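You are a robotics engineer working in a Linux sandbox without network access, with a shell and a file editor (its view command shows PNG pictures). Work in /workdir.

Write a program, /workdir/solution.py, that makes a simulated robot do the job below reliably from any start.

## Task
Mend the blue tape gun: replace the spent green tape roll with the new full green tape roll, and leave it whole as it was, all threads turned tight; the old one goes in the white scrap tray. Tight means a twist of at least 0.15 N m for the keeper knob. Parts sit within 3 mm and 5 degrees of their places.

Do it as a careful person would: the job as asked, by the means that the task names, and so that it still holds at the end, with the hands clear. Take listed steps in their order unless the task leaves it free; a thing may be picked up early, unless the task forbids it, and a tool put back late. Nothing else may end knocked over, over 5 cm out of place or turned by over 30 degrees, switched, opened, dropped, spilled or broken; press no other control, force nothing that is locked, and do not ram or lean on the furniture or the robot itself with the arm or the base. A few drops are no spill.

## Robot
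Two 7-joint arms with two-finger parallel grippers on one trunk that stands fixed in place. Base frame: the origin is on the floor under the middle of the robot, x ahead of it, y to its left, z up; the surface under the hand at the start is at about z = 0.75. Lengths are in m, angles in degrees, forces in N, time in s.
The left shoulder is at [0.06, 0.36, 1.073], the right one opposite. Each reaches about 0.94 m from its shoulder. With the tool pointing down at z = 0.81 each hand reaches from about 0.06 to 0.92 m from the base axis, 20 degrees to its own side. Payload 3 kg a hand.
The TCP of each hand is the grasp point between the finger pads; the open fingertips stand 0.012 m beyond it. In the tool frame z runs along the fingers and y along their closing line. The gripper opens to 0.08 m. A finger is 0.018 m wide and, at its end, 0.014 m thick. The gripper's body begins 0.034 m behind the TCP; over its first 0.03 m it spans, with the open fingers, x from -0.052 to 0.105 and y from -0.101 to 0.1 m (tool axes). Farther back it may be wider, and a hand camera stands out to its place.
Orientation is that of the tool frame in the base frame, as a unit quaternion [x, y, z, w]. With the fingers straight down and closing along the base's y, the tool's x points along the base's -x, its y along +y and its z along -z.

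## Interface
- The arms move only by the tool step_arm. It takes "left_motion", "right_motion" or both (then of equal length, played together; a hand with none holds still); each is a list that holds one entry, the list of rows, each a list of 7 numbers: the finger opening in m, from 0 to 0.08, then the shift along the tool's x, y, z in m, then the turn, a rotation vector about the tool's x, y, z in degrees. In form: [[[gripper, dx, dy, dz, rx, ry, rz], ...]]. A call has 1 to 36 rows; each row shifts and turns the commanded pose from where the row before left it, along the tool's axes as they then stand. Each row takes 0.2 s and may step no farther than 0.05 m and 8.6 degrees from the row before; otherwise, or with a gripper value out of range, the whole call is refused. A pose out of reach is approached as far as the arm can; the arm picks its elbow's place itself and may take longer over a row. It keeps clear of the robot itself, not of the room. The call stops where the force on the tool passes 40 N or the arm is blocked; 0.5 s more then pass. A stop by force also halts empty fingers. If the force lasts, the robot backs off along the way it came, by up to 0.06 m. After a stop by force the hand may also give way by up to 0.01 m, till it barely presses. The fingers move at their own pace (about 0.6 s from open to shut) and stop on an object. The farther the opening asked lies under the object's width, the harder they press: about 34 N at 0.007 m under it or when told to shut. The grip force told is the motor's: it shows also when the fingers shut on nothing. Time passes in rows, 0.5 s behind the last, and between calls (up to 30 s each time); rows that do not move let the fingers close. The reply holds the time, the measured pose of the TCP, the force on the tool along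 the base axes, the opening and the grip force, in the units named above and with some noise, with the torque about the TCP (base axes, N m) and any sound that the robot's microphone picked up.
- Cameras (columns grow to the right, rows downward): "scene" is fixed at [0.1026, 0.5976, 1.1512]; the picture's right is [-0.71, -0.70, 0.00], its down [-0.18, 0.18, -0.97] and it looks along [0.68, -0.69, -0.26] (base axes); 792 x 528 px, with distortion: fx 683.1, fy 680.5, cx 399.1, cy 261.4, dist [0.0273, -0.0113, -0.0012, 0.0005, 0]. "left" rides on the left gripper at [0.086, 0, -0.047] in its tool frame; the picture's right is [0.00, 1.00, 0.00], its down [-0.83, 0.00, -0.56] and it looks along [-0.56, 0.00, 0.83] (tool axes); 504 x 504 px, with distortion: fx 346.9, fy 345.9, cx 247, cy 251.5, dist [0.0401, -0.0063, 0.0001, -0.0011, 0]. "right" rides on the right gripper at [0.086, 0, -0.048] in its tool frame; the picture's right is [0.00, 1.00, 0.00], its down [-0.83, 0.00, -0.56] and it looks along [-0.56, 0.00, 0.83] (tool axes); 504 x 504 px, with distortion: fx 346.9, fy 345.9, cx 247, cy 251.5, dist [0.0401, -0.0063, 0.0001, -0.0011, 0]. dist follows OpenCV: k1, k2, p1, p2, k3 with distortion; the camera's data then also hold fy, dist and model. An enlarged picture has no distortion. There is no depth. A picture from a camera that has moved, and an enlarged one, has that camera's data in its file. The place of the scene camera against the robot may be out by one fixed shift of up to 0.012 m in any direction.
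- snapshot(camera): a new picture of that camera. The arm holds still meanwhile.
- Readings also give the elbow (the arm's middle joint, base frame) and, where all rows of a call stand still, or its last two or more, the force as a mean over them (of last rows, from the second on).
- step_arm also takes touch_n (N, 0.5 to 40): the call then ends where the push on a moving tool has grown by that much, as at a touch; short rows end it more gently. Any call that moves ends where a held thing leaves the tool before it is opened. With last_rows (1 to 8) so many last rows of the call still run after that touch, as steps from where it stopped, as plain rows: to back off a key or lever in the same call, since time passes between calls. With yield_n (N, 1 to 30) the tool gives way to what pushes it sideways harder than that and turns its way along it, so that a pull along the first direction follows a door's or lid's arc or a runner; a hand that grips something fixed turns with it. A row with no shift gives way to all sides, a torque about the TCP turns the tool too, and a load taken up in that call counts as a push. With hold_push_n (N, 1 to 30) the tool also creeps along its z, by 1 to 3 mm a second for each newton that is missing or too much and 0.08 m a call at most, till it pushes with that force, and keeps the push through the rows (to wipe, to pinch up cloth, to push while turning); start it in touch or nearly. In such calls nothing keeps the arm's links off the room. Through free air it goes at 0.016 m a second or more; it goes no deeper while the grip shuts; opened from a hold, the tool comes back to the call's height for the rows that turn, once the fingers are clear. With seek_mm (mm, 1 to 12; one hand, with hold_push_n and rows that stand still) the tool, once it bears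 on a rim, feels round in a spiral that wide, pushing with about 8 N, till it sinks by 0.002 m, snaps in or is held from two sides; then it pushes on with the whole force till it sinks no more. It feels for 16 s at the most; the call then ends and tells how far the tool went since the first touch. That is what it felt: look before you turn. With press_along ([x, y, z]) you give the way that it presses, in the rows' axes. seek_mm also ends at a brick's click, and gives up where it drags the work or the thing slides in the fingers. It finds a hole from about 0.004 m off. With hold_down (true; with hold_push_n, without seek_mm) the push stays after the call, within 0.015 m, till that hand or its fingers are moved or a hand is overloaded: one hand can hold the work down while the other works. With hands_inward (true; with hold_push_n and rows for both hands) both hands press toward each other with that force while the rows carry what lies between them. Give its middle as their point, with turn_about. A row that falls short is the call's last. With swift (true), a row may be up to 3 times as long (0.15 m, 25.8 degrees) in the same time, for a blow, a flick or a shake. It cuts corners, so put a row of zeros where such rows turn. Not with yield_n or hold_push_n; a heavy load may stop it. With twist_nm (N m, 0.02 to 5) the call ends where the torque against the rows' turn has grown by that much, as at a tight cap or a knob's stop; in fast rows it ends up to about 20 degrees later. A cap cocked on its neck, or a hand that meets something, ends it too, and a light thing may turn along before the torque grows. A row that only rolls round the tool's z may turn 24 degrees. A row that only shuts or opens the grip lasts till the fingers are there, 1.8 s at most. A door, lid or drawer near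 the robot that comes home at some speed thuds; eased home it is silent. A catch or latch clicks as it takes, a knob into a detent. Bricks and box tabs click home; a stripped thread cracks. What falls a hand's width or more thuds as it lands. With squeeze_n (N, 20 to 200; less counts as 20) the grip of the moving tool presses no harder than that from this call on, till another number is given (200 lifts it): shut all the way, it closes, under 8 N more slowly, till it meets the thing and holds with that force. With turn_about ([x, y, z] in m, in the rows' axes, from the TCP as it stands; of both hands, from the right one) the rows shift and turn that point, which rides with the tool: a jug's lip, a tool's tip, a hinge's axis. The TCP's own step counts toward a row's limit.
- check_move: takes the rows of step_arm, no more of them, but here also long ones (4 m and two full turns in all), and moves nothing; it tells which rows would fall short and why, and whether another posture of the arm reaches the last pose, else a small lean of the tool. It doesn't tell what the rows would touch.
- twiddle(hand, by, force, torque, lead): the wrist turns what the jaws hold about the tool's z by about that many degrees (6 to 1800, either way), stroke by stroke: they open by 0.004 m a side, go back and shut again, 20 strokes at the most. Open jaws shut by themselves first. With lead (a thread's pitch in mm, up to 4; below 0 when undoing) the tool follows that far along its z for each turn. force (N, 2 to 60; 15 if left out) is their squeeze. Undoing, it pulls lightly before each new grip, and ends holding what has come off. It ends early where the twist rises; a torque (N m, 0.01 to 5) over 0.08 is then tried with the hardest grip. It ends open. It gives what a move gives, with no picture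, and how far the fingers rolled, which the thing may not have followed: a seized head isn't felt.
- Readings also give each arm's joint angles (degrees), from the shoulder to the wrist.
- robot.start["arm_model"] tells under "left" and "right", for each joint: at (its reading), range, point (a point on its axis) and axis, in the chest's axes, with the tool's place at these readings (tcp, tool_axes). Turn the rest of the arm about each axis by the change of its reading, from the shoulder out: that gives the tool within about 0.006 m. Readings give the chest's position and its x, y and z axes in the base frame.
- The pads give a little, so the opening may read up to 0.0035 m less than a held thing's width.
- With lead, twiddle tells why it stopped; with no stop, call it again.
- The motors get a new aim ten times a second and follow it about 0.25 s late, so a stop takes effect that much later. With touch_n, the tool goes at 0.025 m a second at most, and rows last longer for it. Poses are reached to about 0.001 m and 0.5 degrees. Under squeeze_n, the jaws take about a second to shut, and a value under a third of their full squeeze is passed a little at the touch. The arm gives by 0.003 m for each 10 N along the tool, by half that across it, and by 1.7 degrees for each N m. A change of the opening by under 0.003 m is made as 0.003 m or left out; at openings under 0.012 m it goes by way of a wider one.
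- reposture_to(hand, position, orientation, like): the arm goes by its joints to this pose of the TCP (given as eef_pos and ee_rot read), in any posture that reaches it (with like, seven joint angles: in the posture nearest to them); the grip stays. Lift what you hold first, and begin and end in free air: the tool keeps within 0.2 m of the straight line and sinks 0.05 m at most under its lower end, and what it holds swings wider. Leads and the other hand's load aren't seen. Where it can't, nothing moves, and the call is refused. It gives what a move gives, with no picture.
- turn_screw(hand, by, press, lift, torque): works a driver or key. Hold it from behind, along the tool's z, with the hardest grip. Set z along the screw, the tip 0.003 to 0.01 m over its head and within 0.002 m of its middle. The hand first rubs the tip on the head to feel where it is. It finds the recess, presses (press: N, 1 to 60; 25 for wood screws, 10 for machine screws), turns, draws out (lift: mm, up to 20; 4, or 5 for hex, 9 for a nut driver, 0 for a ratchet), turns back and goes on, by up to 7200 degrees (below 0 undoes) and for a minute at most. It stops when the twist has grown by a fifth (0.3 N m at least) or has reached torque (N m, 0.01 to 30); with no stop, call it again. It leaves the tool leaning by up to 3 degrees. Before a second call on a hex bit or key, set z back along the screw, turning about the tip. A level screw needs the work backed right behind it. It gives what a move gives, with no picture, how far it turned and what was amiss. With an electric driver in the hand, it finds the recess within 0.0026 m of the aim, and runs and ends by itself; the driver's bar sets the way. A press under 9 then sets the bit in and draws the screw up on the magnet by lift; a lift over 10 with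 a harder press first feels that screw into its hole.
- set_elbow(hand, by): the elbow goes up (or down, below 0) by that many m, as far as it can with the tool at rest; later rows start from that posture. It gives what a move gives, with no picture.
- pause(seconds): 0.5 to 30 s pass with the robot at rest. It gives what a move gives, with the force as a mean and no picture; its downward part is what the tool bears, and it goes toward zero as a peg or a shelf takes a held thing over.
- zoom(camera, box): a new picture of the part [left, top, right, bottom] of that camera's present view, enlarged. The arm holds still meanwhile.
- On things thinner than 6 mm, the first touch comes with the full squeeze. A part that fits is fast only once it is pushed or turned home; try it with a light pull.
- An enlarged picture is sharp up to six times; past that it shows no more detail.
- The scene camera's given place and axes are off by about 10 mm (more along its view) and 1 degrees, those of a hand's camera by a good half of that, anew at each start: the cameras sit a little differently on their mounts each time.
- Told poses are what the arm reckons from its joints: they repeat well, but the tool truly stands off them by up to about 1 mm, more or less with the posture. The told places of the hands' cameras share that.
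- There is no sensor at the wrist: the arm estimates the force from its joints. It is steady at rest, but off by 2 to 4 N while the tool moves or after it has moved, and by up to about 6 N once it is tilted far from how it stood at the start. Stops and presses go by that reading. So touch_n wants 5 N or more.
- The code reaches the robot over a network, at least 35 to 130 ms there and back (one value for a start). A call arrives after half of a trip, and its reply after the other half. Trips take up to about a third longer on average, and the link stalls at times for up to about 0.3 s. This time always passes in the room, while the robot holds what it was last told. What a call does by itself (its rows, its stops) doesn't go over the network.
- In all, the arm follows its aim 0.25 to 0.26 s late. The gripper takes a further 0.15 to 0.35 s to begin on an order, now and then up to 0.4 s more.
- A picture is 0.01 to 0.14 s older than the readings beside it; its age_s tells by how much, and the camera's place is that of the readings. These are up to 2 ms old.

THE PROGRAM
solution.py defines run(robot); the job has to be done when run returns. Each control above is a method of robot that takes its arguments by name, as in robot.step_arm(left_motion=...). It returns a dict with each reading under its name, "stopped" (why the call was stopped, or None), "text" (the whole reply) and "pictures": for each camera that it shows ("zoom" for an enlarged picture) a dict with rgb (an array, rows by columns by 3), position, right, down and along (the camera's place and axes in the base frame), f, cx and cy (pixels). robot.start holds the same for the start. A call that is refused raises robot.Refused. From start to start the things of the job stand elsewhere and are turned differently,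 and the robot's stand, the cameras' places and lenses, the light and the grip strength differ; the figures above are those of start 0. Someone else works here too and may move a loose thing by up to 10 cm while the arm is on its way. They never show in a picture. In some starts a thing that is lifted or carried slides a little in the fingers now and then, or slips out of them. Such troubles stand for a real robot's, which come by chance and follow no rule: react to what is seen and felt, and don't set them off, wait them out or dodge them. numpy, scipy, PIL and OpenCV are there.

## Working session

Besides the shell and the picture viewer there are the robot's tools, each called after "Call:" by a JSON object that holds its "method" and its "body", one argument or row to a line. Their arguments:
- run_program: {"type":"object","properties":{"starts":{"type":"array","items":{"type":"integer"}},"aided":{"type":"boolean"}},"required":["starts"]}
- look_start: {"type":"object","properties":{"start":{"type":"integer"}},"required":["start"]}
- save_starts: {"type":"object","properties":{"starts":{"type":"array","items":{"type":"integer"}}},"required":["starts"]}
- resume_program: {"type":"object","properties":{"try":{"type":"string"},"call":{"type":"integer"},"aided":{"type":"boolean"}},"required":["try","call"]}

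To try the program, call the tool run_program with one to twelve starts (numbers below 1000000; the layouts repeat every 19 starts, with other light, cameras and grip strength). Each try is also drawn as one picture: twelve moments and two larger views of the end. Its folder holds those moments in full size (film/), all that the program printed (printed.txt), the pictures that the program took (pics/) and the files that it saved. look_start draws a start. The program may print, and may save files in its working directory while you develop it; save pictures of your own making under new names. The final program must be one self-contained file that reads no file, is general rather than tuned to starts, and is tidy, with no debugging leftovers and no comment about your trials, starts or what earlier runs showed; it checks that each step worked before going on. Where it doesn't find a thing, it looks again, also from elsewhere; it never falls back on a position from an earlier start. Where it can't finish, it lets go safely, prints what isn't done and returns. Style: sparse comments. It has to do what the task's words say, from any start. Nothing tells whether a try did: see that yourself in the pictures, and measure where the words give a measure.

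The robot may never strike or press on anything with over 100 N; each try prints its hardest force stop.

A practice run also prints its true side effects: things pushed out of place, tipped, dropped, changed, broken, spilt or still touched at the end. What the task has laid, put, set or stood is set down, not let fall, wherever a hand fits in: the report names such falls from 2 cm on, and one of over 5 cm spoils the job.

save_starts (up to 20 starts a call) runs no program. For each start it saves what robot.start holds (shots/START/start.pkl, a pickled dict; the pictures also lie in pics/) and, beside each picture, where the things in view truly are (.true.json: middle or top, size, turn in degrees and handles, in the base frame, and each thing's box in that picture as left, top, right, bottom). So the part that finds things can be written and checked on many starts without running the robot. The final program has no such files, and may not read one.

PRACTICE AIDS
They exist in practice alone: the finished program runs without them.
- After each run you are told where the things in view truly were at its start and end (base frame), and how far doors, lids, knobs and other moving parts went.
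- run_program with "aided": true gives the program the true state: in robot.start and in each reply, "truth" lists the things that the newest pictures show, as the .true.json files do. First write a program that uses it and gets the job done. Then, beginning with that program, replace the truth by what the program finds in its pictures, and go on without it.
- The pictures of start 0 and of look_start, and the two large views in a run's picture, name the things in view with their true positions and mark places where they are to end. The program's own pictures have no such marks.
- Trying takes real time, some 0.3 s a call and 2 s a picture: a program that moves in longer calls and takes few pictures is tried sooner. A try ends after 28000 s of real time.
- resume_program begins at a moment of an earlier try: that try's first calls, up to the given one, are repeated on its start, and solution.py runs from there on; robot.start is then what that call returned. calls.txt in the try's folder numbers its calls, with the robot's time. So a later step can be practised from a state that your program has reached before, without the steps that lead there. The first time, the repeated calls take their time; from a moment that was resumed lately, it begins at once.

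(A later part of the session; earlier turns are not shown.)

View /workdir/view/sheet0.png

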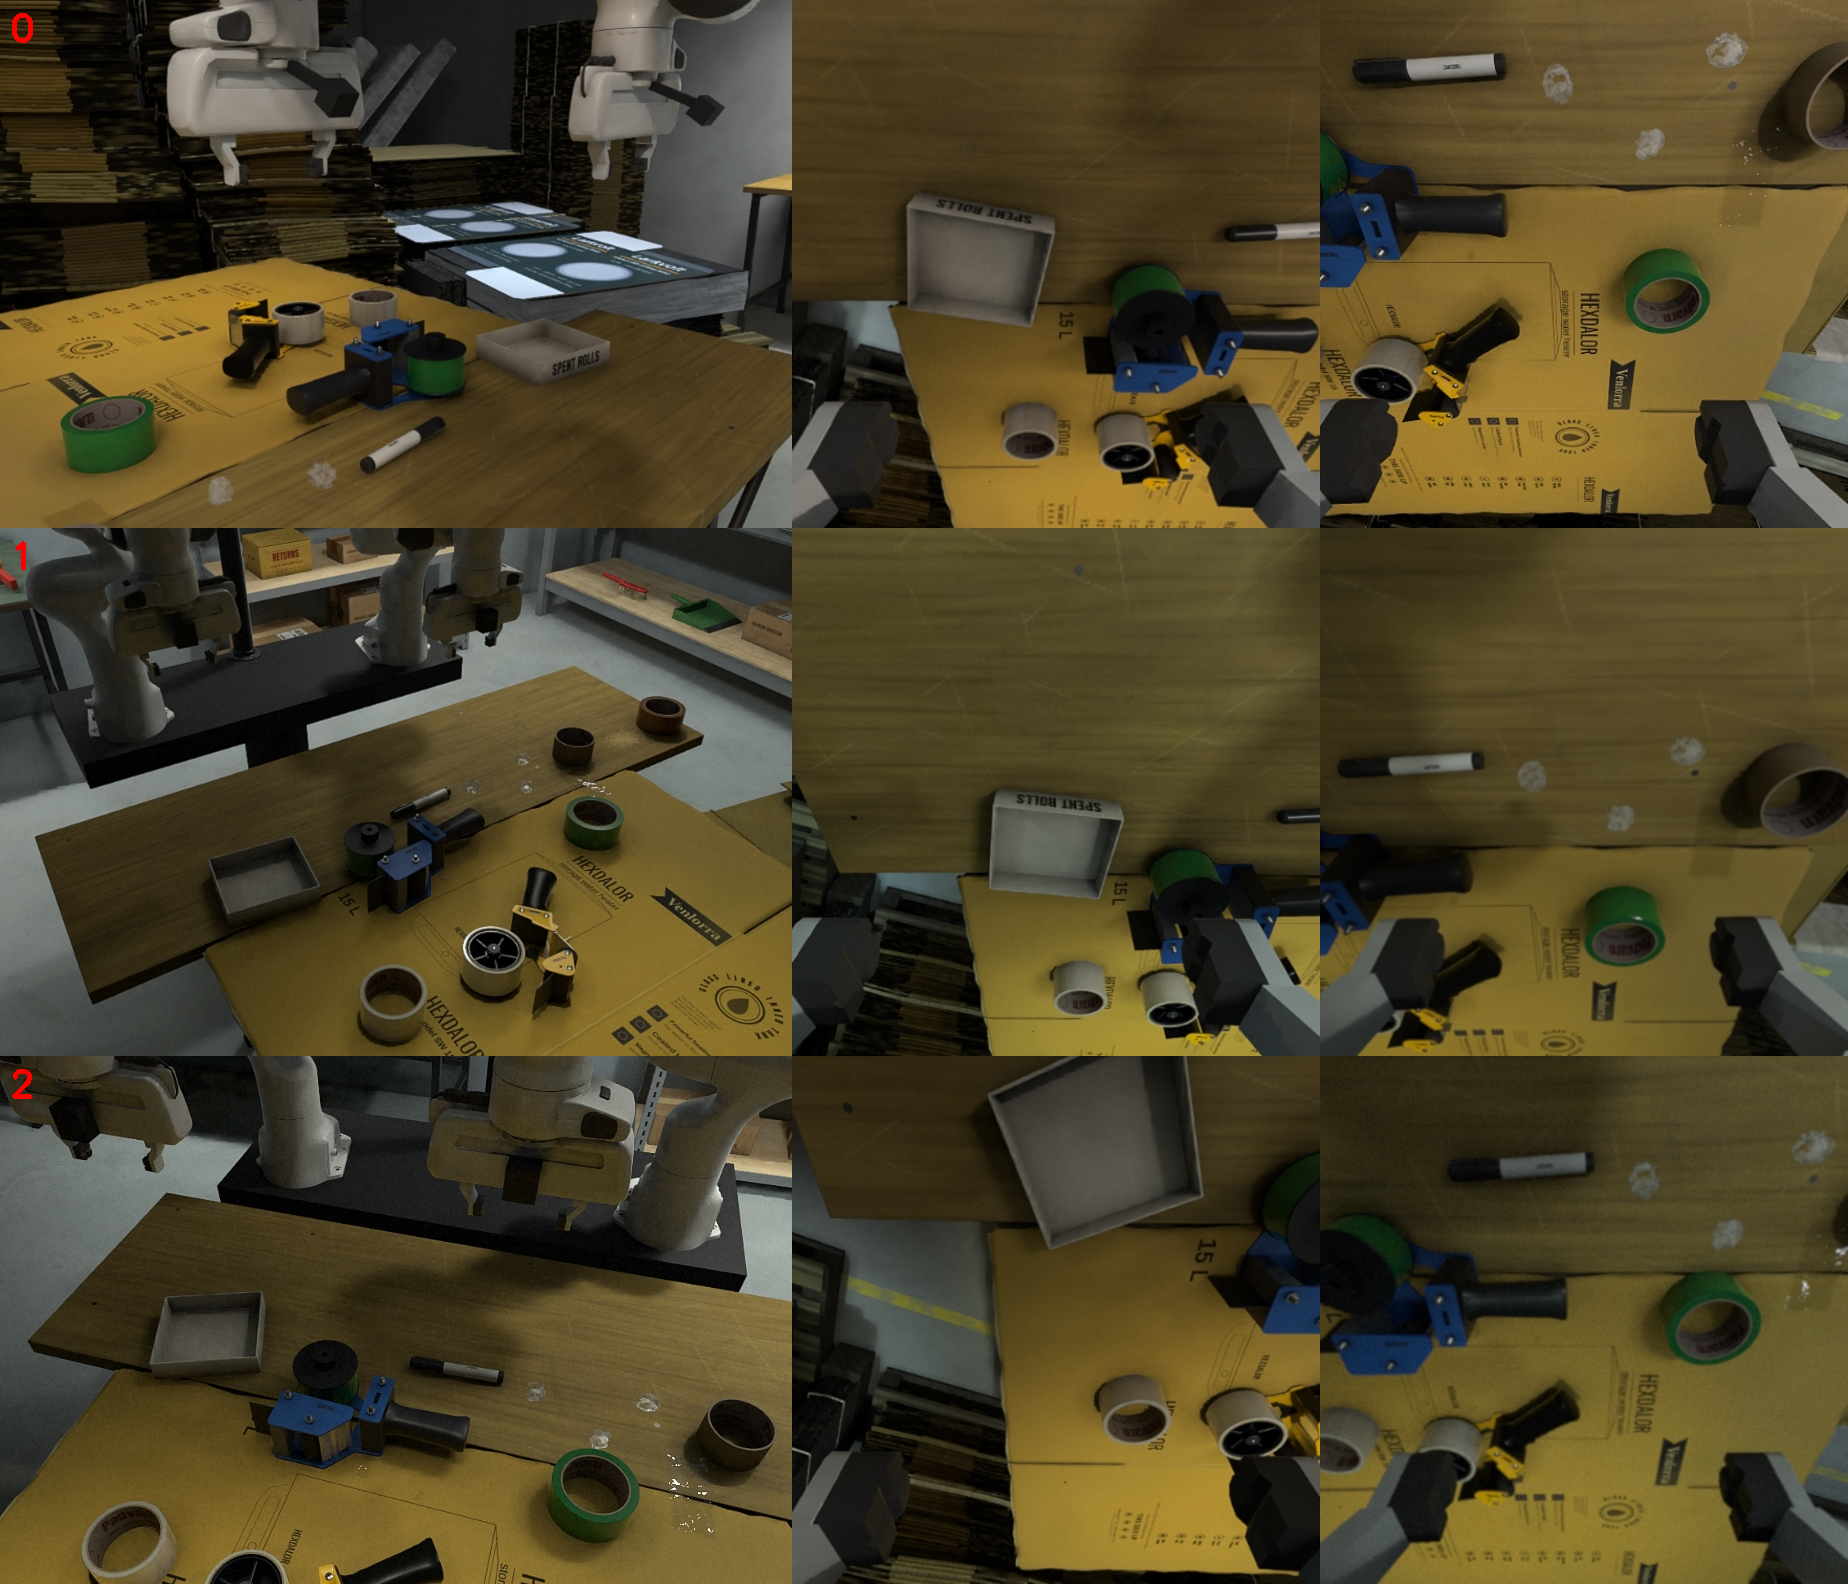

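View /workdir/view/sheet1.png

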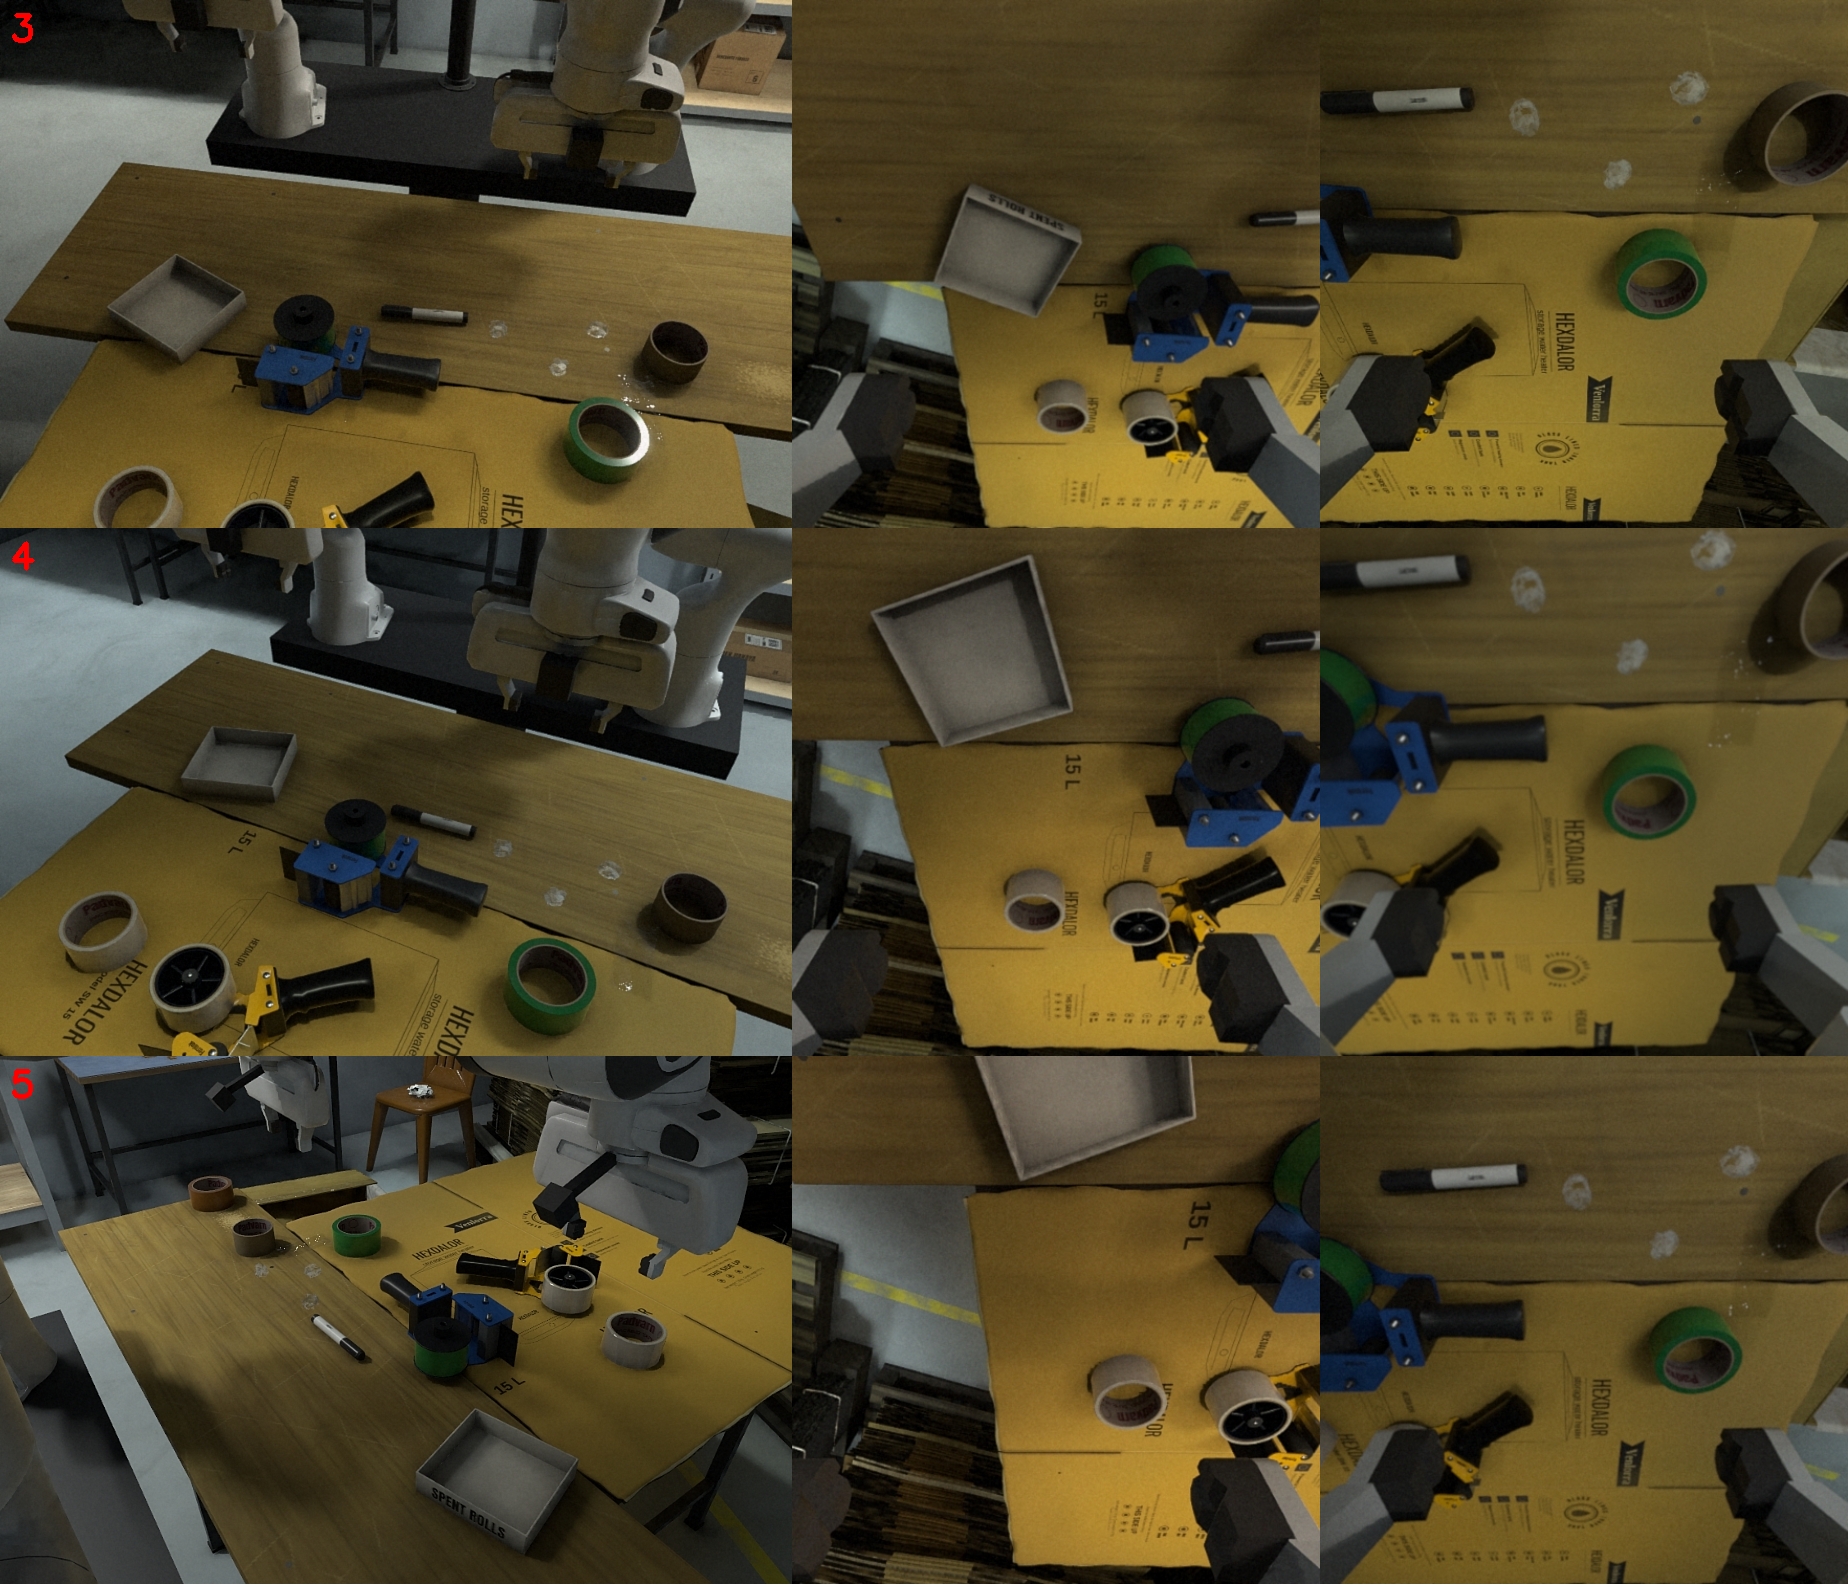

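```bash
cd /workdir && cat > tools/lib.py <<'E'
import numpy as np, cv2, pickle
from scipy.spatial.transform import Rotation as Rot, Slerp

DOWN = Rot.from_quat([0, 1, 0, 0])
def down(yaw=0.0, lean=0.0):
    return Rot.from_euler('z', yaw, degrees=True) * DOWN * Rot.from_euler('y', lean, degrees=True)

class Bot:
    def __init__(s, robot):
        s.r = robot; s.last = robot.start
        s.grip = {h: robot.start[h+'_finger_gap'] for h in ('left','right')}
        s.truth = {}
        s.note(robot.start)
    def note(s, r):
        if 'left_eef_pos' in r or 'right_eef_pos' in r: s.last = {**s.last, **r}
        tr = r.get('truth')
        if tr:
            if isinstance(tr, dict): tr = tr.get('things', tr)
            for t in tr:
                if 'centre' in t: s.truth[t['name']] = t
        return r
    def pose(s, h):
        return np.array(s.last[h+'_eef_pos']), Rot.from_quat(s.last[h+'_ee_rot'])
    def rows(s, h, p, R=None, grip=None, step=0.04, turn=8.0):
        p0, R0 = s.pose(h)
        R = R0 if R is None else R
        p = np.array(p, float)
        if grip is not None: s.grip[h] = grip
        rv = (R0.inv()*R).as_rotvec()
        n = max(1, int(np.ceil(max(np.linalg.norm(p-p0)/step, np.degrees(np.linalg.norm(rv))/turn))))
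        out = []
        for i in range(n):
            Ri = R0*Rot.from_rotvec(rv*i/n)
            out.append([s.grip[h], *Ri.inv().apply((p-p0)/n), *np.degrees(rv/n)])
        return [[float(v) for v in r] for r in out]
    def step(s, h, rows, **kw):
        r = None
        for i in range(0, len(rows), 36):
            r = s.note(s.r.step_arm(**{h+'_motion': [rows[i:i+36]]}, **kw))
            if r['stopped']: print('stopped', r['stopped']); break
        return r
    def go(s, h, p, R=None, grip=None, step=0.04, turn=8.0, **kw):
        r = s.step(h, s.rows(h, p, R, grip, step, turn), **kw)
        print(h, 'go', np.round(p,4), '->', r[h+'_eef_pos'], 'F', r[h+'_contact_force'], 'gap', r[h+'_finger_gap'], r[h+'_finger_force'], 't', r['t'])
        return r
    def hand(s, h, g, n=4, **kw):
        s.grip[h] = g
        r = s.step(h, [[g,0,0,0,0,0,0]]*n, **kw)
        print(h, 'hand', g, r[h+'_eef_pos'], 'F', r[h+'_contact_force'], 'gap', r[h+'_finger_gap'], r[h+'_finger_force'], 't', r['t'])
        return r
    def snap(s, c):
        return s.note(s.r.snapshot(camera=c))['pictures'][c]
    def zoom(s, c, box):
        return s.note(s.r.zoom(camera=c, box=[int(v) for v in box]))['pictures']['zoom']
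def project(pic, P):
    d = np.atleast_2d(P) - pic['position']
    x = d@pic['right']/(d@pic['along']); y = d@pic['down']/(d@pic['along'])
    k = pic.get('dist')
    if k is not None:
        r2 = x*x+y*y; g = 1+k[0]*r2+k[1]*r2*r2+k[4]*r2**3
        x, y = x*g+2*k[2]*x*y+k[3]*(r2+2*x*x), y*g+k[2]*(r2+2*y*y)+2*k[3]*x*y
    return np.stack([pic['f']*x+pic['cx'], pic.get('fy',pic['f'])*y+pic['cy']], -1)
E
cat > tools/ex1.py <<'E'
def run(robot):
    b = Bot(robot)
    print(robot.start['truth'])
    k = np.array(b.truth['keeper knob']['centre'])
    b.go('left', [0.5,0.35,1.05])
    for yaw, lean, dist in ((0,0,0.2),(0,-34,0.2),(0,20,0.2),(90,15,0.2),(-90,15,0.2)):
        R = down(yaw, lean)
        along = R.apply([-0.5625,0,0.8268])
        cam = k - along*dist
        r = b.go('right', cam - R.apply([0.086,0,-0.048]), R)
        print(r['text'], list(r.keys()), list(r['pictures'].keys()))
        p = b.snap('right')
        z = b.zoom('right', [127,131,367,371])
        print({a:(v if a!='rgb' else v.shape) for a,v in z.items()})
E
cat tools/lib.py tools/ex1.py > solution.py
```

```text
(no output)
```

Call:
{"method": "run_program", "body": {
  "starts": [2],
  "aided": true
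}}

```text
start 2: the program ran to its end; ended at 18 s after 16 calls; force stops 0; side effects: none; picture: runs/002_start2/film.png
truly, at the start (base frame, m): blue tape gun middle [0.638, -0.027, 0.792], turned -89.0 degrees; full green tape roll middle [0.677, 0.27, 0.774], turned -85.0 degrees; keeper knob middle [0.601, -0.095, 0.822], turned -89.0 degrees; spent green tape roll middle [0.601, -0.095, 0.787], turned -89.0 degrees; white scrap tray top [0.555, -0.298, 0.754], turned -69.0 degrees; ball of used tape middle [0.528, 0.185, 0.762], turned 10.0 degrees; marker pen middle [0.515, 0.07, 0.759], turned -86.0 degrees; white scrap tray middle [0.555, -0.298, 0.767], turned -69.0 degrees; ball of used tape middle [0.582, 0.275, 0.762], turned -40.0 degrees; ball of used tape middle [0.502, 0.335, 0.762], turned -90.0 degrees; tape middle [0.845, -0.238, 0.774], turned to 0.0 degrees (shut 0.0, open 75.0); tape middle [0.859, -0.259, 0.774], turned to 0.0 degrees (shut 0.0, open 75.0); tape middle [0.844, -0.213, 0.774], turned to 0.0 degrees (shut 0.0, open 75.0); empty tape core middle [0.538, 0.44, 0.774], turned -50.0 degrees; tape middle [0.849, -0.202, 0.774], turned to 0.0 degrees (shut 0.0, open 75.0); tape middle [0.882, -0.269, 0.774], turned to 0.0 degrees (shut 0.0, open 75.0)
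truly, at the end (base frame, m): blue tape gun middle [0.638, -0.027, 0.792], turned -89.0 degrees; full green tape roll middle [0.677, 0.27, 0.774], turned -85.0 degrees; keeper knob middle [0.601, -0.095, 0.822], turned -89.0 degrees; spent green tape roll middle [0.601, -0.095, 0.787], turned -89.0 degrees; white scrap tray top [0.555, -0.298, 0.754], turned -69.0 degrees; marker pen middle [0.515, 0.07, 0.759], turned -86.0 degrees; white scrap tray middle [0.555, -0.298, 0.767], turned -69.0 degrees; ball of used tape middle [0.502, 0.335, 0.762], turned -90.0 degrees; empty tape core middle [0.538, 0.44, 0.774], turned -50.0 degrees; ball of used tape middle [0.582, 0.275, 0.762], turned -40.0 degrees; tape middle [0.865, -0.058, 0.781], turned to 0.0 degrees (shut 0.0, open 75.0); tape middle [0.849, -0.202, 0.774], turned to 0.0 degrees (shut 0.0, open 75.0); tape middle [0.844, -0.213, 0.774], turned to 0.0 degrees (shut 0.0, open 75.0); tape middle [0.857, -0.192, 0.774], turned to 0.0 degrees (shut 0.0, open 75.0); tape middle [0.867, -0.184, 0.774], turned to 0.0 degrees (shut 0.0, open 75.0); tape middle [0.877, -0.037, 0.781], turned to 0.0 degrees (shut 0.0, open 75.0)
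truly, parts that move: tape turns from 0 (shut) to 75 (open) degrees: 0 at the start, 0 to 0 on the way, 0 at the end; tape turns from 0 (shut) to 75 (open) degrees: 0 at the start, 0 to 0 on the way, 0 at the end; tape turns from 0 (shut) to 75 (open) degrees: 0 at the start, 0 to 0 on the way, 0 at the end; tape turns from 0 (shut) to 75 (open) degrees: 0 at the start, 0 to 0 on the way, 0 at the end; tape turns from 0 (shut) to 75 (open) degrees: 0 at the start, 0 to 0 on the way, 0 at the end; tape turns from 0 (shut) to 75 (open) degrees: 0 at the start, 0 to 0 on the way, 0 at the end; tape turns from 0 (shut) to 75 (open) degrees: 0 at the start, 0 to 0 on the way, 0 at the end; tape turns from 0 (shut) to 75 (open) degrees: 0 at the start, 0 to 0 on the way, 0 at the end
2469, -0.2939, 1.332]
right joints allow a turn about the tool's z of: [170.0, -170.0]
chest position: [0.0, -0.0002, 1.0729]
chest axes: [[1.0, 0.0, 0.0], [0.0, 1.0, 0.0001], [0.0, -0.0001, 1.0]] ['stopped', 'text', 't', 'left_eef_pos', 'left_ee_rot', 'left_contact_force', 'left_wrist_torque', 'left_finger_gap', 'left_finger_force', 'left_joint angles', 'left_elbow', 'right_eef_pos', 'right_ee_rot', 'right_contact_force', 'right_wrist_torque', 'right_finger_gap', 'right_finger_force', 'right_joint angles', 'right_elbow', "right joints allow a turn about the tool's z of", 'chest position', 'chest axes', 'truth', 'pictures'] []
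{'position': array([ 0.601 , -0.1601,  1.0104]), 'right': array([-1.    ,  0.0031, -0.0021]), 'down': array([0.0022, 0.9447, 0.3279]), 'along': array([ 0.003 ,  0.3279, -0.9447]), 'f': 729.7, 'cx': 251.7, 'cy': 252.9, 'age_s': 0.038, 'rgb': (504, 504, 3)}
right go [ 0.601  -0.0998  0.9422] -> [0.6014, -0.1007, 0.9424] F [0.1, -1.3, -0.7] gap 0.0799 0.1 t 17.2
t: 17.2
left_eef_pos: [0.4998, 0.349, 1.0498]
left_ee_rot: [-0.001, 1.0, 0.0, 0.0]
left_contact_force: [0.4, -0.6, 0.3]
left_wrist_torque: [0.05, 0.4, 0.01]
left_finger_gap: 0.0799
left_finger_force: 0.1
left_joint angles: [9.7, -17.3, -8.0, 140.5, -2.9, 56.7, 3.7]
left_elbow: [0.0461, 0.374, 1.3989]
right_eef_pos: [0.6014, -0.1007, 0.9424]
right_ee_rot: [0.703, 0.699, 0.09, -0.095]
right_contact_force: [0.1, -1.3, -0.7]
right_wrist_torque: [-0.02, 0.1, -0.1]
right_finger_gap: 0.0799
right_finger_force: 0.1
right_joint angles: [-49.3, 70.5, 86.5, 114.9, -65.9, 65.7, -208.7]
right_elbow: [0.318, -0.534, 1.1741]
right joints allow a turn about the tool's z of: [360.0, 0.0]
chest position: [0.0001, -0.0003, 1.0729]
chest axes: [[1.0, -0.0001, -0.0001], [0.0001, 1.0, 0.0001], [0.0001, -0.0001, 1.0]] ['stopped', 'text', 't', 'left_eef_pos', 'left_ee_rot', 'left_contact_force', 'left_wrist_torque', 'left_finger_gap', 'left_finger_force', 'left_joint angles', 'left_elbow', 'right_eef_pos', 'right_ee_rot', 'right_contact_force', 'right_wrist_torque', 'right_finger_gap', 'right_finger_force', 'right_joint angles', 'right_elbow', "right joints allow a turn about the tool's z of", 'chest position', 'chest axes', 'truth', 'pictures'] []
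{'position': array([ 0.6022, -0.0292,  1.0105]), 'right': array([ 1.    , -0.0027, -0.0029]), 'down': array([-0.0016, -0.9447,  0.3278]), 'along': array([-0.0037, -0.3278, -0.9447]), 'f': 729.7, 'cx': 251.7, 'cy': 252.9, 'age_s': 0.03, 'rgb': (504, 504, 3)}
```

```bash
cd /workdir && ls runs/002_start2 runs/002_start2/pics; cat runs/002_start2/calls.txt; grep ' go ' runs/002_start2/printed.txt; cat > tools/mont.py <<'E'
import sys, cv2, numpy as np
out, cols, size = sys.argv[1], int(sys.argv[2]), int(sys.argv[3])
ims=[]
for f in sys.argv[4:]:
    im=cv2.imread(f); h,w=im.shape[:2]
    im=cv2.resize(im,(size,int(size*h/w)),interpolation=cv2.INTER_AREA if size<w else cv2.INTER_CUBIC)
    im=(255*(im/255.)**0.6).astype(np.uint8)
    cv2.putText(im,'/'.join(f.split('/')[-3::2]),(4,14),0,0.45,(0,0,255),1)
    ims.append(im)
H=max(i.shape[0] for i in ims)
ims=[np.pad(i,((0,H-i.shape[0]),(0,0),(0,0))) for i in ims]
while len(ims)%cols: ims.append(np.zeros_like(ims[0]))
cv2.imwrite(out,np.vstack([np.hstack(ims[i:i+cols]) for i in range(0,len(ims),cols)]))
E
python3 tools/mont.py view/a.png 3 504 runs/002_start2/pics/*zoom*.png $(ls runs/002_start2/pics/*right.png | head -2 | tail -1)
```

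```text
runs/002_start2:
calls.txt
film
film.png
pics
printed.txt
solution.py

runs/002_start2/pics:
000_left.json
000_left.png
000_right.json
000_right.png
000_scene.json
000_scene.png
003_right.json
003_right.png
004_zoom.json
004_zoom.png
007_right.json
007_right.png
008_zoom.json
008_zoom.png
010_right.json
010_right.png
011_zoom.json
011_zoom.png
014_right.json
014_right.png
015_zoom.json
015_zoom.png
018_right.json
018_right.png
019_zoom.json
019_zoom.png
1 1.8 s step_arm
2 3.8 s step_arm
3 4.0 s snapshot
4 4.1 s zoom
5 5.9 s step_arm
6 6.0 s snapshot
7 6.1 s zoom
8 8.3 s step_arm
9 8.4 s snapshot
10 8.5 s zoom
11 11.6 s step_arm
12 11.7 s snapshot
13 11.8 s zoom
14 17.2 s step_arm
15 17.3 s snapshot
16 17.4 s zoom
left go [0.5  0.35 1.05] -> [0.4996, 0.3492, 1.0497] F [1.5, 0.9, -0.7] gap 0.0799 0.2 t 1.8
right go [ 0.5745 -0.095   0.9394] -> [0.5743, -0.0943, 0.9392] F [-0.4, -1.7, 0.5] gap 0.0799 0.1 t 3.8
right go [ 0.5134 -0.095   0.9045] -> [0.5139, -0.096, 0.9049] F [0.5, -0.8, 0.1] gap 0.0799 0.0 t 5.9
right go [ 0.6162 -0.095   0.9413] -> [0.616, -0.0947, 0.941] F [-0.2, -2.3, 0.3] gap 0.0799 0.1 t 8.3
right go [ 0.601  -0.0902  0.9422] -> [0.601, -0.0902, 0.9418] F [1.8, -1.4, -0.3] gap 0.0799 0.1 t 11.6
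right go [ 0.601  -0.0998  0.9422] -> [0.6014, -0.1007, 0.9424] F [0.1, -1.3, -0.7] gap 0.0799 0.1 t 17.2
```

View /workdir/view/a.png

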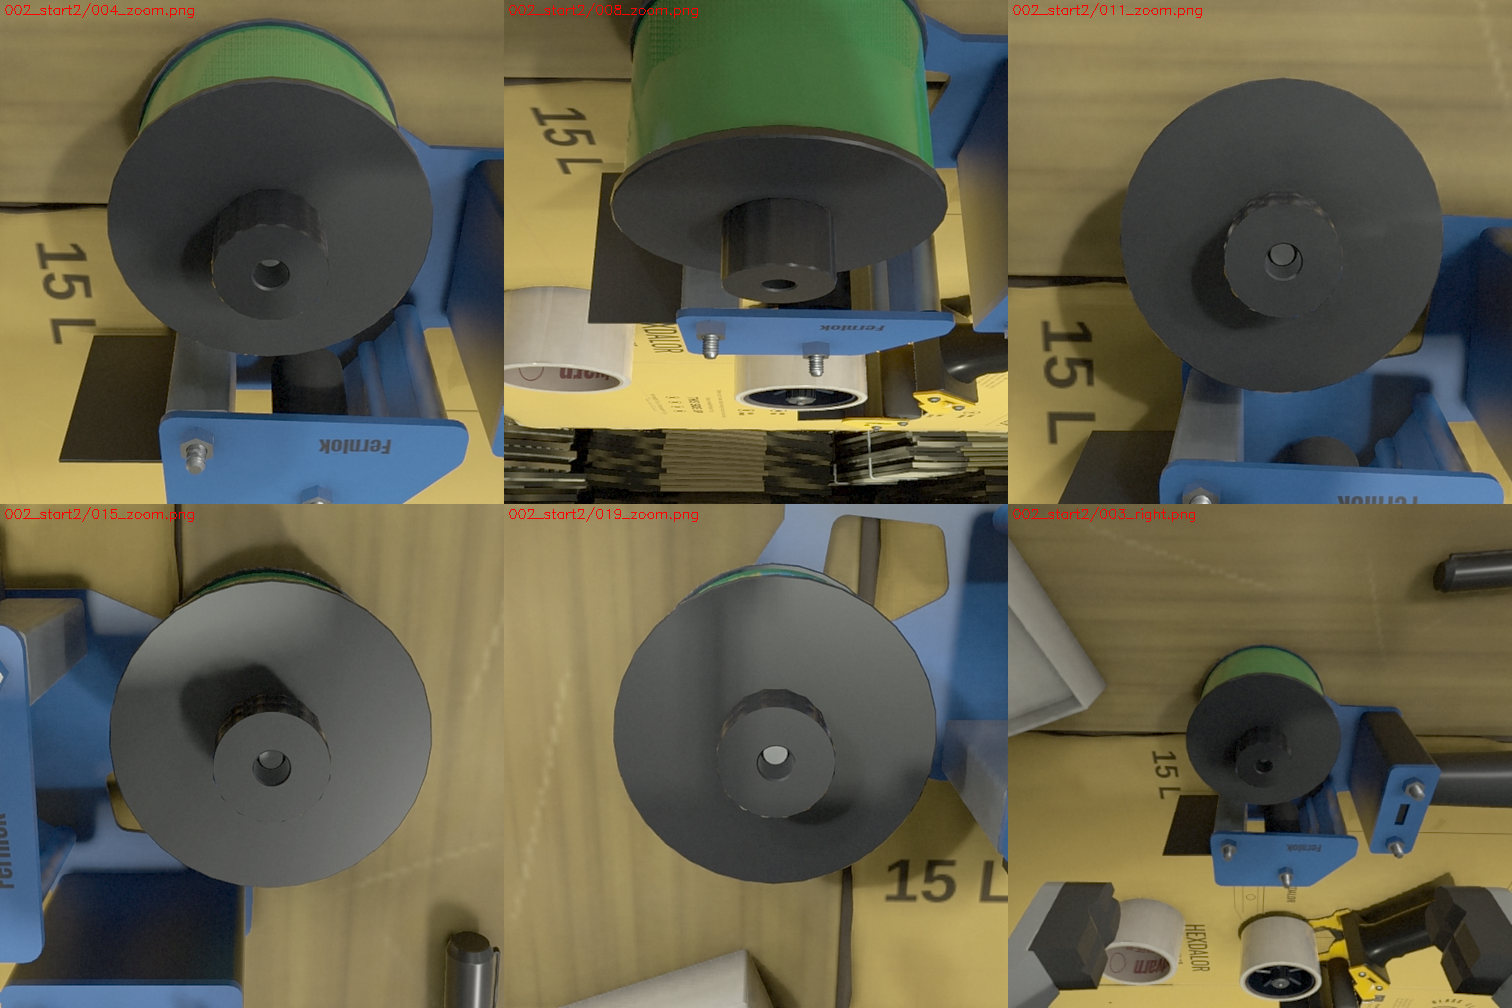

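```bash
cd /workdir && cat > tools/ex2.py <<'E'
def look(b, h, k, yaw, lean, dist, half=120):
    R = down(yaw, lean)
    along = R.apply([-0.5625,0,0.8268])
    cam = np.array(k) - along*dist
    r = b.go(h, cam - R.apply([0.086,0,-0.048]), R)
    return b.zoom(h, [247-half,251-half,247+half,251+half])
def short(r):
    print('\n'.join(l for l in r['text'].split('\n') if not l.startswith(('left','chest'))))
def run(robot):
    b = Bot(robot)
    k = np.array(b.truth['keeper knob']['centre'])
    b.go('left', [0.5,0.35,1.05])
    b.go('right', [k[0],k[1],0.88], down(0), grip=0.05)
    b.snap('right')
    b.go('right', [k[0],k[1],0.829], down(0), step=0.01)
    b.snap('right')
    for i in range(3):
        r = b.note(robot.twiddle(hand='right', by=-1080, force=20, lead=-1.25))
        short(r)
        b.snap('right')
        print(b.truth['keeper knob'], b.truth['blue tape gun'])
        if r['right_finger_force']>3: break
    b.grip['right'] = 0.0
    p,R = b.pose('right')
    b.go('right', p+[0,0,0.06], step=0.01)
    b.snap('right')
    b.go('right', [0.42,-0.12,0.9], down(0))
    b.go('right', [0.42,-0.12,0.775])
    b.go('right', [0.42,-0.12,0.76], touch_n=6)
    b.hand('right',0.06)
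    b.go('right', [0.42,-0.12,0.95])
    for yaw, lean, dist in ((0,0,0.2),(0,-25,0.22),(0,30,0.2),(90,15,0.2)):
        b.grip['right']=0.08
        look(b,'right',[k[0],k[1],0.81],yaw,lean,dist)
E
cat tools/lib.py tools/ex2.py > solution.py
```

```text
(no output)
```

Call:
{"method": "run_program", "body": {
  "starts": [2],
  "aided": true
}}

```text
start 2: the program ran to its end; ended at 200 s after 26 calls; force stops 0; side effects: none; picture: runs/003_start2/film.png
truly, at the start (base frame, m): blue tape gun middle [0.638, -0.027, 0.792], turned -89.0 degrees; full green tape roll middle [0.677, 0.27, 0.774], turned -85.0 degrees; keeper knob middle [0.601, -0.095, 0.822], turned -89.0 degrees; spent green tape roll middle [0.601, -0.095, 0.787], turned -89.0 degrees; white scrap tray top [0.555, -0.298, 0.754], turned -69.0 degrees; ball of used tape middle [0.528, 0.185, 0.762], turned 10.0 degrees; marker pen middle [0.515, 0.07, 0.759], turned -86.0 degrees; white scrap tray middle [0.555, -0.298, 0.767], turned -69.0 degrees; ball of used tape middle [0.582, 0.275, 0.762], turned -40.0 degrees; ball of used tape middle [0.502, 0.335, 0.762], turned -90.0 degrees; tape middle [0.845, -0.238, 0.774], turned to 0.0 degrees (shut 0.0, open 75.0); tape middle [0.859, -0.259, 0.774], turned to 0.0 degrees (shut 0.0, open 75.0); tape middle [0.844, -0.213, 0.774], turned to 0.0 degrees (shut 0.0, open 75.0); empty tape core middle [0.538, 0.44, 0.774], turned -50.0 degrees; tape middle [0.849, -0.202, 0.774], turned to 0.0 degrees (shut 0.0, open 75.0); tape middle [0.882, -0.269, 0.774], turned to 0.0 degrees (shut 0.0, open 75.0)
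truly, at the end (base frame, m): blue tape gun middle [0.631, -0.032, 0.792], turned -86.0 degrees; full green tape roll middle [0.677, 0.27, 0.774], turned -85.0 degrees; keeper knob middle [0.42, -0.119, 0.76], turned 8.0 degrees; spent green tape roll middle [0.598, -0.102, 0.787], turned -85.0 degrees; white scrap tray top [0.555, -0.298, 0.754], turned -69.0 degrees; marker pen middle [0.515, 0.07, 0.759], turned -86.0 degrees; white scrap tray middle [0.555, -0.298, 0.767], turned -69.0 degrees; ball of used tape middle [0.502, 0.335, 0.762], turned -90.0 degrees; empty tape core middle [0.538, 0.44, 0.774], turned -50.0 degrees; ball of used tape middle [0.582, 0.275, 0.762], turned -40.0 degrees; ball of used tape middle [0.528, 0.185, 0.762], turned 10.0 degrees
truly, parts that move: tape turns from 0 (shut) to 75 (open) degrees: 0 at the start, 0 to 0 on the way, 0 at the end; tape turns from 0 (shut) to 75 (open) degrees: 0 at the start, 0 to 0 on the way, 0 at the end; tape turns from 0 (shut) to 75 (open) degrees: 0 at the start, 0 to 0 on the way, 0 at the end; tape turns from 0 (shut) to 75 (open) degrees: 0 at the start, 0 to 0 on the way, 0 at the end; tape turns from 0 (shut) to 75 (open) degrees: 0 at the start, 0 to 0 on the way, 0 at the end; tape turns from 0 (shut) to 75 (open) degrees: 0 at the start, 0 to 0 on the way, 0 at the end; tape turns from 0 (shut) to 75 (open) degrees: 0 at the start, 0 to 0 on the way, 0 at the end; tape turns from 0 (shut) to 75 (open) degrees: 0 at the start, 0 to 0 on the way, 0 at the end
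right_contact_force: [0.2, -1.7, 0.8]
right_mean force: [0.15, -1.81, 0.69]
right_wrist_torque: [0.15, 0.02, 0.05]
right_finger_gap: 0.0456
right_finger_force: 0.1
right_joint angles: [-22.5, 42.4, 49.6, 114.4, -45.0, 44.5, -196.9]
right_elbow: [0.3169, -0.3979, 1.271]
fingers rolled: -720.0
strokes: 5
{'name': 'keeper knob', 'centre': [0.599, -0.101, 0.828], 'size': [0.088, 0.088, 0.021], 'yaw': 158.0, 'tilt': 0, 'foot_top_z': [0.817, 0.838]} {'name': 'blue tape gun', 'centre': [0.632, -0.031, 0.792], 'size': [0.275, 0.162, 0.084], 'yaw': -86.0, 'tilt': 0, 'foot_top_z': [0.75, 0.834]}
t: 185.2
right_eef_pos: [0.5975, -0.1031, 0.8433]
right_ee_rot: [0.813, 0.582, 0.006, -0.009]
right_contact_force: [0.7, -0.7, -0.9]
right_wrist_torque: [-0.02, -0.01, -0.08]
right_finger_gap: 0.0295
right_finger_force: 18.5
right_joint angles: [-23.2, 41.3, 50.4, 115.0, -44.4, 44.7, -197.7]
right_elbow: [0.313, -0.4, 1.2761]
fingers rolled: -540.0
strokes: 4
stopped: it has come off its thread and is still held
{'name': 'keeper knob', 'centre': [0.598, -0.103, 0.835], 'size': [0.088, 0.088, 0.021], 'yaw': -23.0, 'tilt': 1, 'foot_top_z': [0.824, 0.847]} {'name': 'blue tape gun', 'centre': [0.631, -0.032, 0.792], 'size': [0.275, 0.162, 0.084], 'yaw': -86.0, 'tilt': 0, 'foot_top_z': [0.75, 0.834]}
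right go [ 0.5975 -0.1031  0.9033] -> [0.5973, -0.1026, 0.9035] F [0.2, -1.2, -1.8] gap 0.0293 36.2 t 187.1
right go [ 0.42 -0.12  0.9 ] -> [0.5473, -0.109, 0.9024] F [-0.4, -0.7, -0.5] gap 0.0293 36.0 t 189.2
right go [ 0.42  -0.12   0.775] -> [0.42, -0.1196, 0.774] F [-0.5, -1.4, -1.3] gap 0.0293 36.0 t 190.9
stopped stopped in row 1 (right hand): the force on the tool changed by as much as was asked; the commanded pose now lies on the row's line, as far along as the tool got
right go [ 0.42 -0.12  0.76] -> [0.4203, -0.1193, 0.7683] F [-0.8, -0.6, -0.5] gap 0.0293 36.2 t 192.1
right hand 0.06 [0.4204, -0.1194, 0.7682] F [-0.8, -0.5, -0.2] gap 0.0602 0.0 t 194.2
right go [ 0.42 -0.12  0.95] -> [0.4198, -0.1205, 0.9509] F [-1.5, -2.2, -1.6] gap 0.0602 0.0 t 195.8
right go [ 0.5745 -0.095   0.9274] -> [0.4404, -0.1148, 0.9474] F [0.6, -1.7, -0.1] gap 0.0799 0.1 t 197.1
right go [ 0.5102 -0.095   0.9154] -> [0.4405, -0.1137, 0.9474] F [0.3, -1.2, -0.1] gap 0.0799 0.1 t 198.0
right go [ 0.6367 -0.095   0.9249] -> [0.4405, -0.1137, 0.9474] F [0.3, -1.2, -0.1] gap 0.0799 0.0 t 199.0
right go [ 0.601  -0.0902  0.9302] -> [0.4401, -0.1127, 0.9473] F [0.2, -1.9, -0.1] gap 0.0799 0.1 t 199.9
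```

```bash
cd /workdir && cat runs/003_start2/printed.txt | cut -c1-250 | head -60; cat runs/003_start2/calls.txt | tr '\n' ';'; python3 tools/mont.py view/a.png 3 504 $(ls runs/003_start2/pics/*right.png | tail -n +2 | head -7) $(ls runs/003_start2/pics/*zoom*.png | head -2)
```

```text
left go [0.5  0.35 1.05] -> [0.4996, 0.3492, 1.0497] F [1.5, 0.9, -0.7] gap 0.0799 0.2 t 1.8
right go [ 0.601 -0.095  0.88 ] -> [0.6009, -0.0956, 0.8794] F [-0.1, -1.6, 0.1] gap 0.0499 0.0 t 4.0
right go [ 0.601 -0.095  0.829] -> [0.6013, -0.0944, 0.829] F [0.2, -1.9, 0.1] gap 0.0499 0.0 t 6.0
t: 75.1
right_eef_pos: [0.6, -0.098, 0.833]
right_ee_rot: [0.816, 0.578, 0.005, -0.006]
right_contact_force: [0.1, -1.5, -0.7]
right_mean force: [-0.05, -1.67, -0.78]
right_wrist_torque: [0.04, 0.06, 0.02]
right_finger_gap: 0.0456
right_finger_force: 0.0
right_joint angles: [-21.8, 43.2, 49.4, 113.6, -46.0, 44.9, -195.8]
right_elbow: [0.3199, -0.397, 1.267]
fingers rolled: -970.0
strokes: 6
{'name': 'keeper knob', 'centre': [0.6, -0.098, 0.825], 'size': [0.088, 0.088, 0.021], 'yaw': 160.0, 'tilt': 0, 'foot_top_z': [0.815, 0.836]} {'name': 'blue tape gun', 'centre': [0.636, -0.029, 0.792], 'size': [0.275, 0.162, 0.084], 'yaw': -88.0, 'ti
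t: 138.2
right_eef_pos: [0.5985, -0.1015, 0.8359]
right_ee_rot: [0.815, 0.579, 0.005, -0.009]
right_contact_force: [0.2, -1.7, 0.8]
right_mean force: [0.15, -1.81, 0.69]
right_wrist_torque: [0.15, 0.02, 0.05]
right_finger_gap: 0.0456
right_finger_force: 0.1
right_joint angles: [-22.5, 42.4, 49.6, 114.4, -45.0, 44.5, -196.9]
right_elbow: [0.3169, -0.3979, 1.271]
fingers rolled: -720.0
strokes: 5
{'name': 'keeper knob', 'centre': [0.599, -0.101, 0.828], 'size': [0.088, 0.088, 0.021], 'yaw': 158.0, 'tilt': 0, 'foot_top_z': [0.817, 0.838]} {'name': 'blue tape gun', 'centre': [0.632, -0.031, 0.792], 'size': [0.275, 0.162, 0.084], 'yaw': -86.0, '
t: 185.2
right_eef_pos: [0.5975, -0.1031, 0.8433]
right_ee_rot: [0.813, 0.582, 0.006, -0.009]
right_contact_force: [0.7, -0.7, -0.9]
right_wrist_torque: [-0.02, -0.01, -0.08]
right_finger_gap: 0.0295
right_finger_force: 18.5
right_joint angles: [-23.2, 41.3, 50.4, 115.0, -44.4, 44.7, -197.7]
right_elbow: [0.313, -0.4, 1.2761]
fingers rolled: -540.0
strokes: 4
stopped: it has come off its thread and is still held
{'name': 'keeper knob', 'centre': [0.598, -0.103, 0.835], 'size': [0.088, 0.088, 0.021], 'yaw': -23.0, 'tilt': 1, 'foot_top_z': [0.824, 0.847]} {'name': 'blue tape gun', 'centre': [0.631, -0.032, 0.792], 'size': [0.275, 0.162, 0.084], 'yaw': -86.0, '
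right go [ 0.5975 -0.1031  0.9033] -> [0.5973, -0.1026, 0.9035] F [0.2, -1.2, -1.8] gap 0.0293 36.2 t 187.1
right go [ 0.42 -0.12  0.9 ] -> [0.5473, -0.109, 0.9024] F [-0.4, -0.7, -0.5] gap 0.0293 36.0 t 189.2
right go [ 0.42  -0.12   0.775] -> [0.42, -0.1196, 0.774] F [-0.5, -1.4, -1.3] gap 0.0293 36.0 t 190.9
stopped stopped in row 1 (right hand): the force on the tool changed by as much as was asked; the commanded pose now lies on the row's line, as far along as the tool got
right go [ 0.42 -0.12  0.76] -> [0.4203, -0.1193, 0.7683] F [-0.8, -0.6, -0.5] gap 0.0293 36.2 t 192.1
right hand 0.06 [0.4204, -0.1194, 0.7682] F [-0.8, -0.5, -0.2] gap 0.0602 0.0 t 194.2
right go [ 0.42 -0.12  0.95] -> [0.4198, -0.1205, 0.9509] F [-1.5, -2.2, -1.6] gap 0.0602 0.0 t 195.8
right go [ 0.5745 -0.095   0.9274] -> [0.4404, -0.1148, 0.9474] F [0.6, -1.7, -0.1] gap 0.0799 0.1 t 197.1
right go [ 0.5102 -0.095   0.9154] -> [0.4405, -0.1137, 0.9474] F [0.3, -1.2, -0.1] gap 0.0799 0.1 t 198.0
right go [ 0.6367 -0.095   0.9249] -> [0.4405, -0.1137, 0.9474] F [0.3, -1.2, -0.1] gap 0.0799 0.0 t 199.0
right go [ 0.601  -0.0902  0.9302] -> [0.4401, -0.1127, 0.9473] F [0.2, -1.9, -0.1] gap 0.0799 0.1 t 199.9
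1 1.8 s step_arm;2 4.0 s step_arm;3 4.2 s snapshot;4 6.0 s step_arm;5 6.1 s snapshot;6 75.1 s twiddle;7 75.2 s snapshot;8 138.2 s twiddle;9 138.3 s snapshot;10 185.2 s twiddle;11 185.3 s snapshot;12 187.1 s step_arm;13 187.2 s snapshot;14 189.2 s step_arm;15 190.9 s step_arm;16 192.1 s step_arm;17 194.2 s step_arm;18 195.8 s step_arm;19 197.1 s step_arm;20 197.2 s zoom;21 198.0 s step_arm;22 198.1 s zoom;23 199.0 s step_arm;24 199.1 s zoom;25 199.9 s step_arm;26 200.1 s zoom;
```

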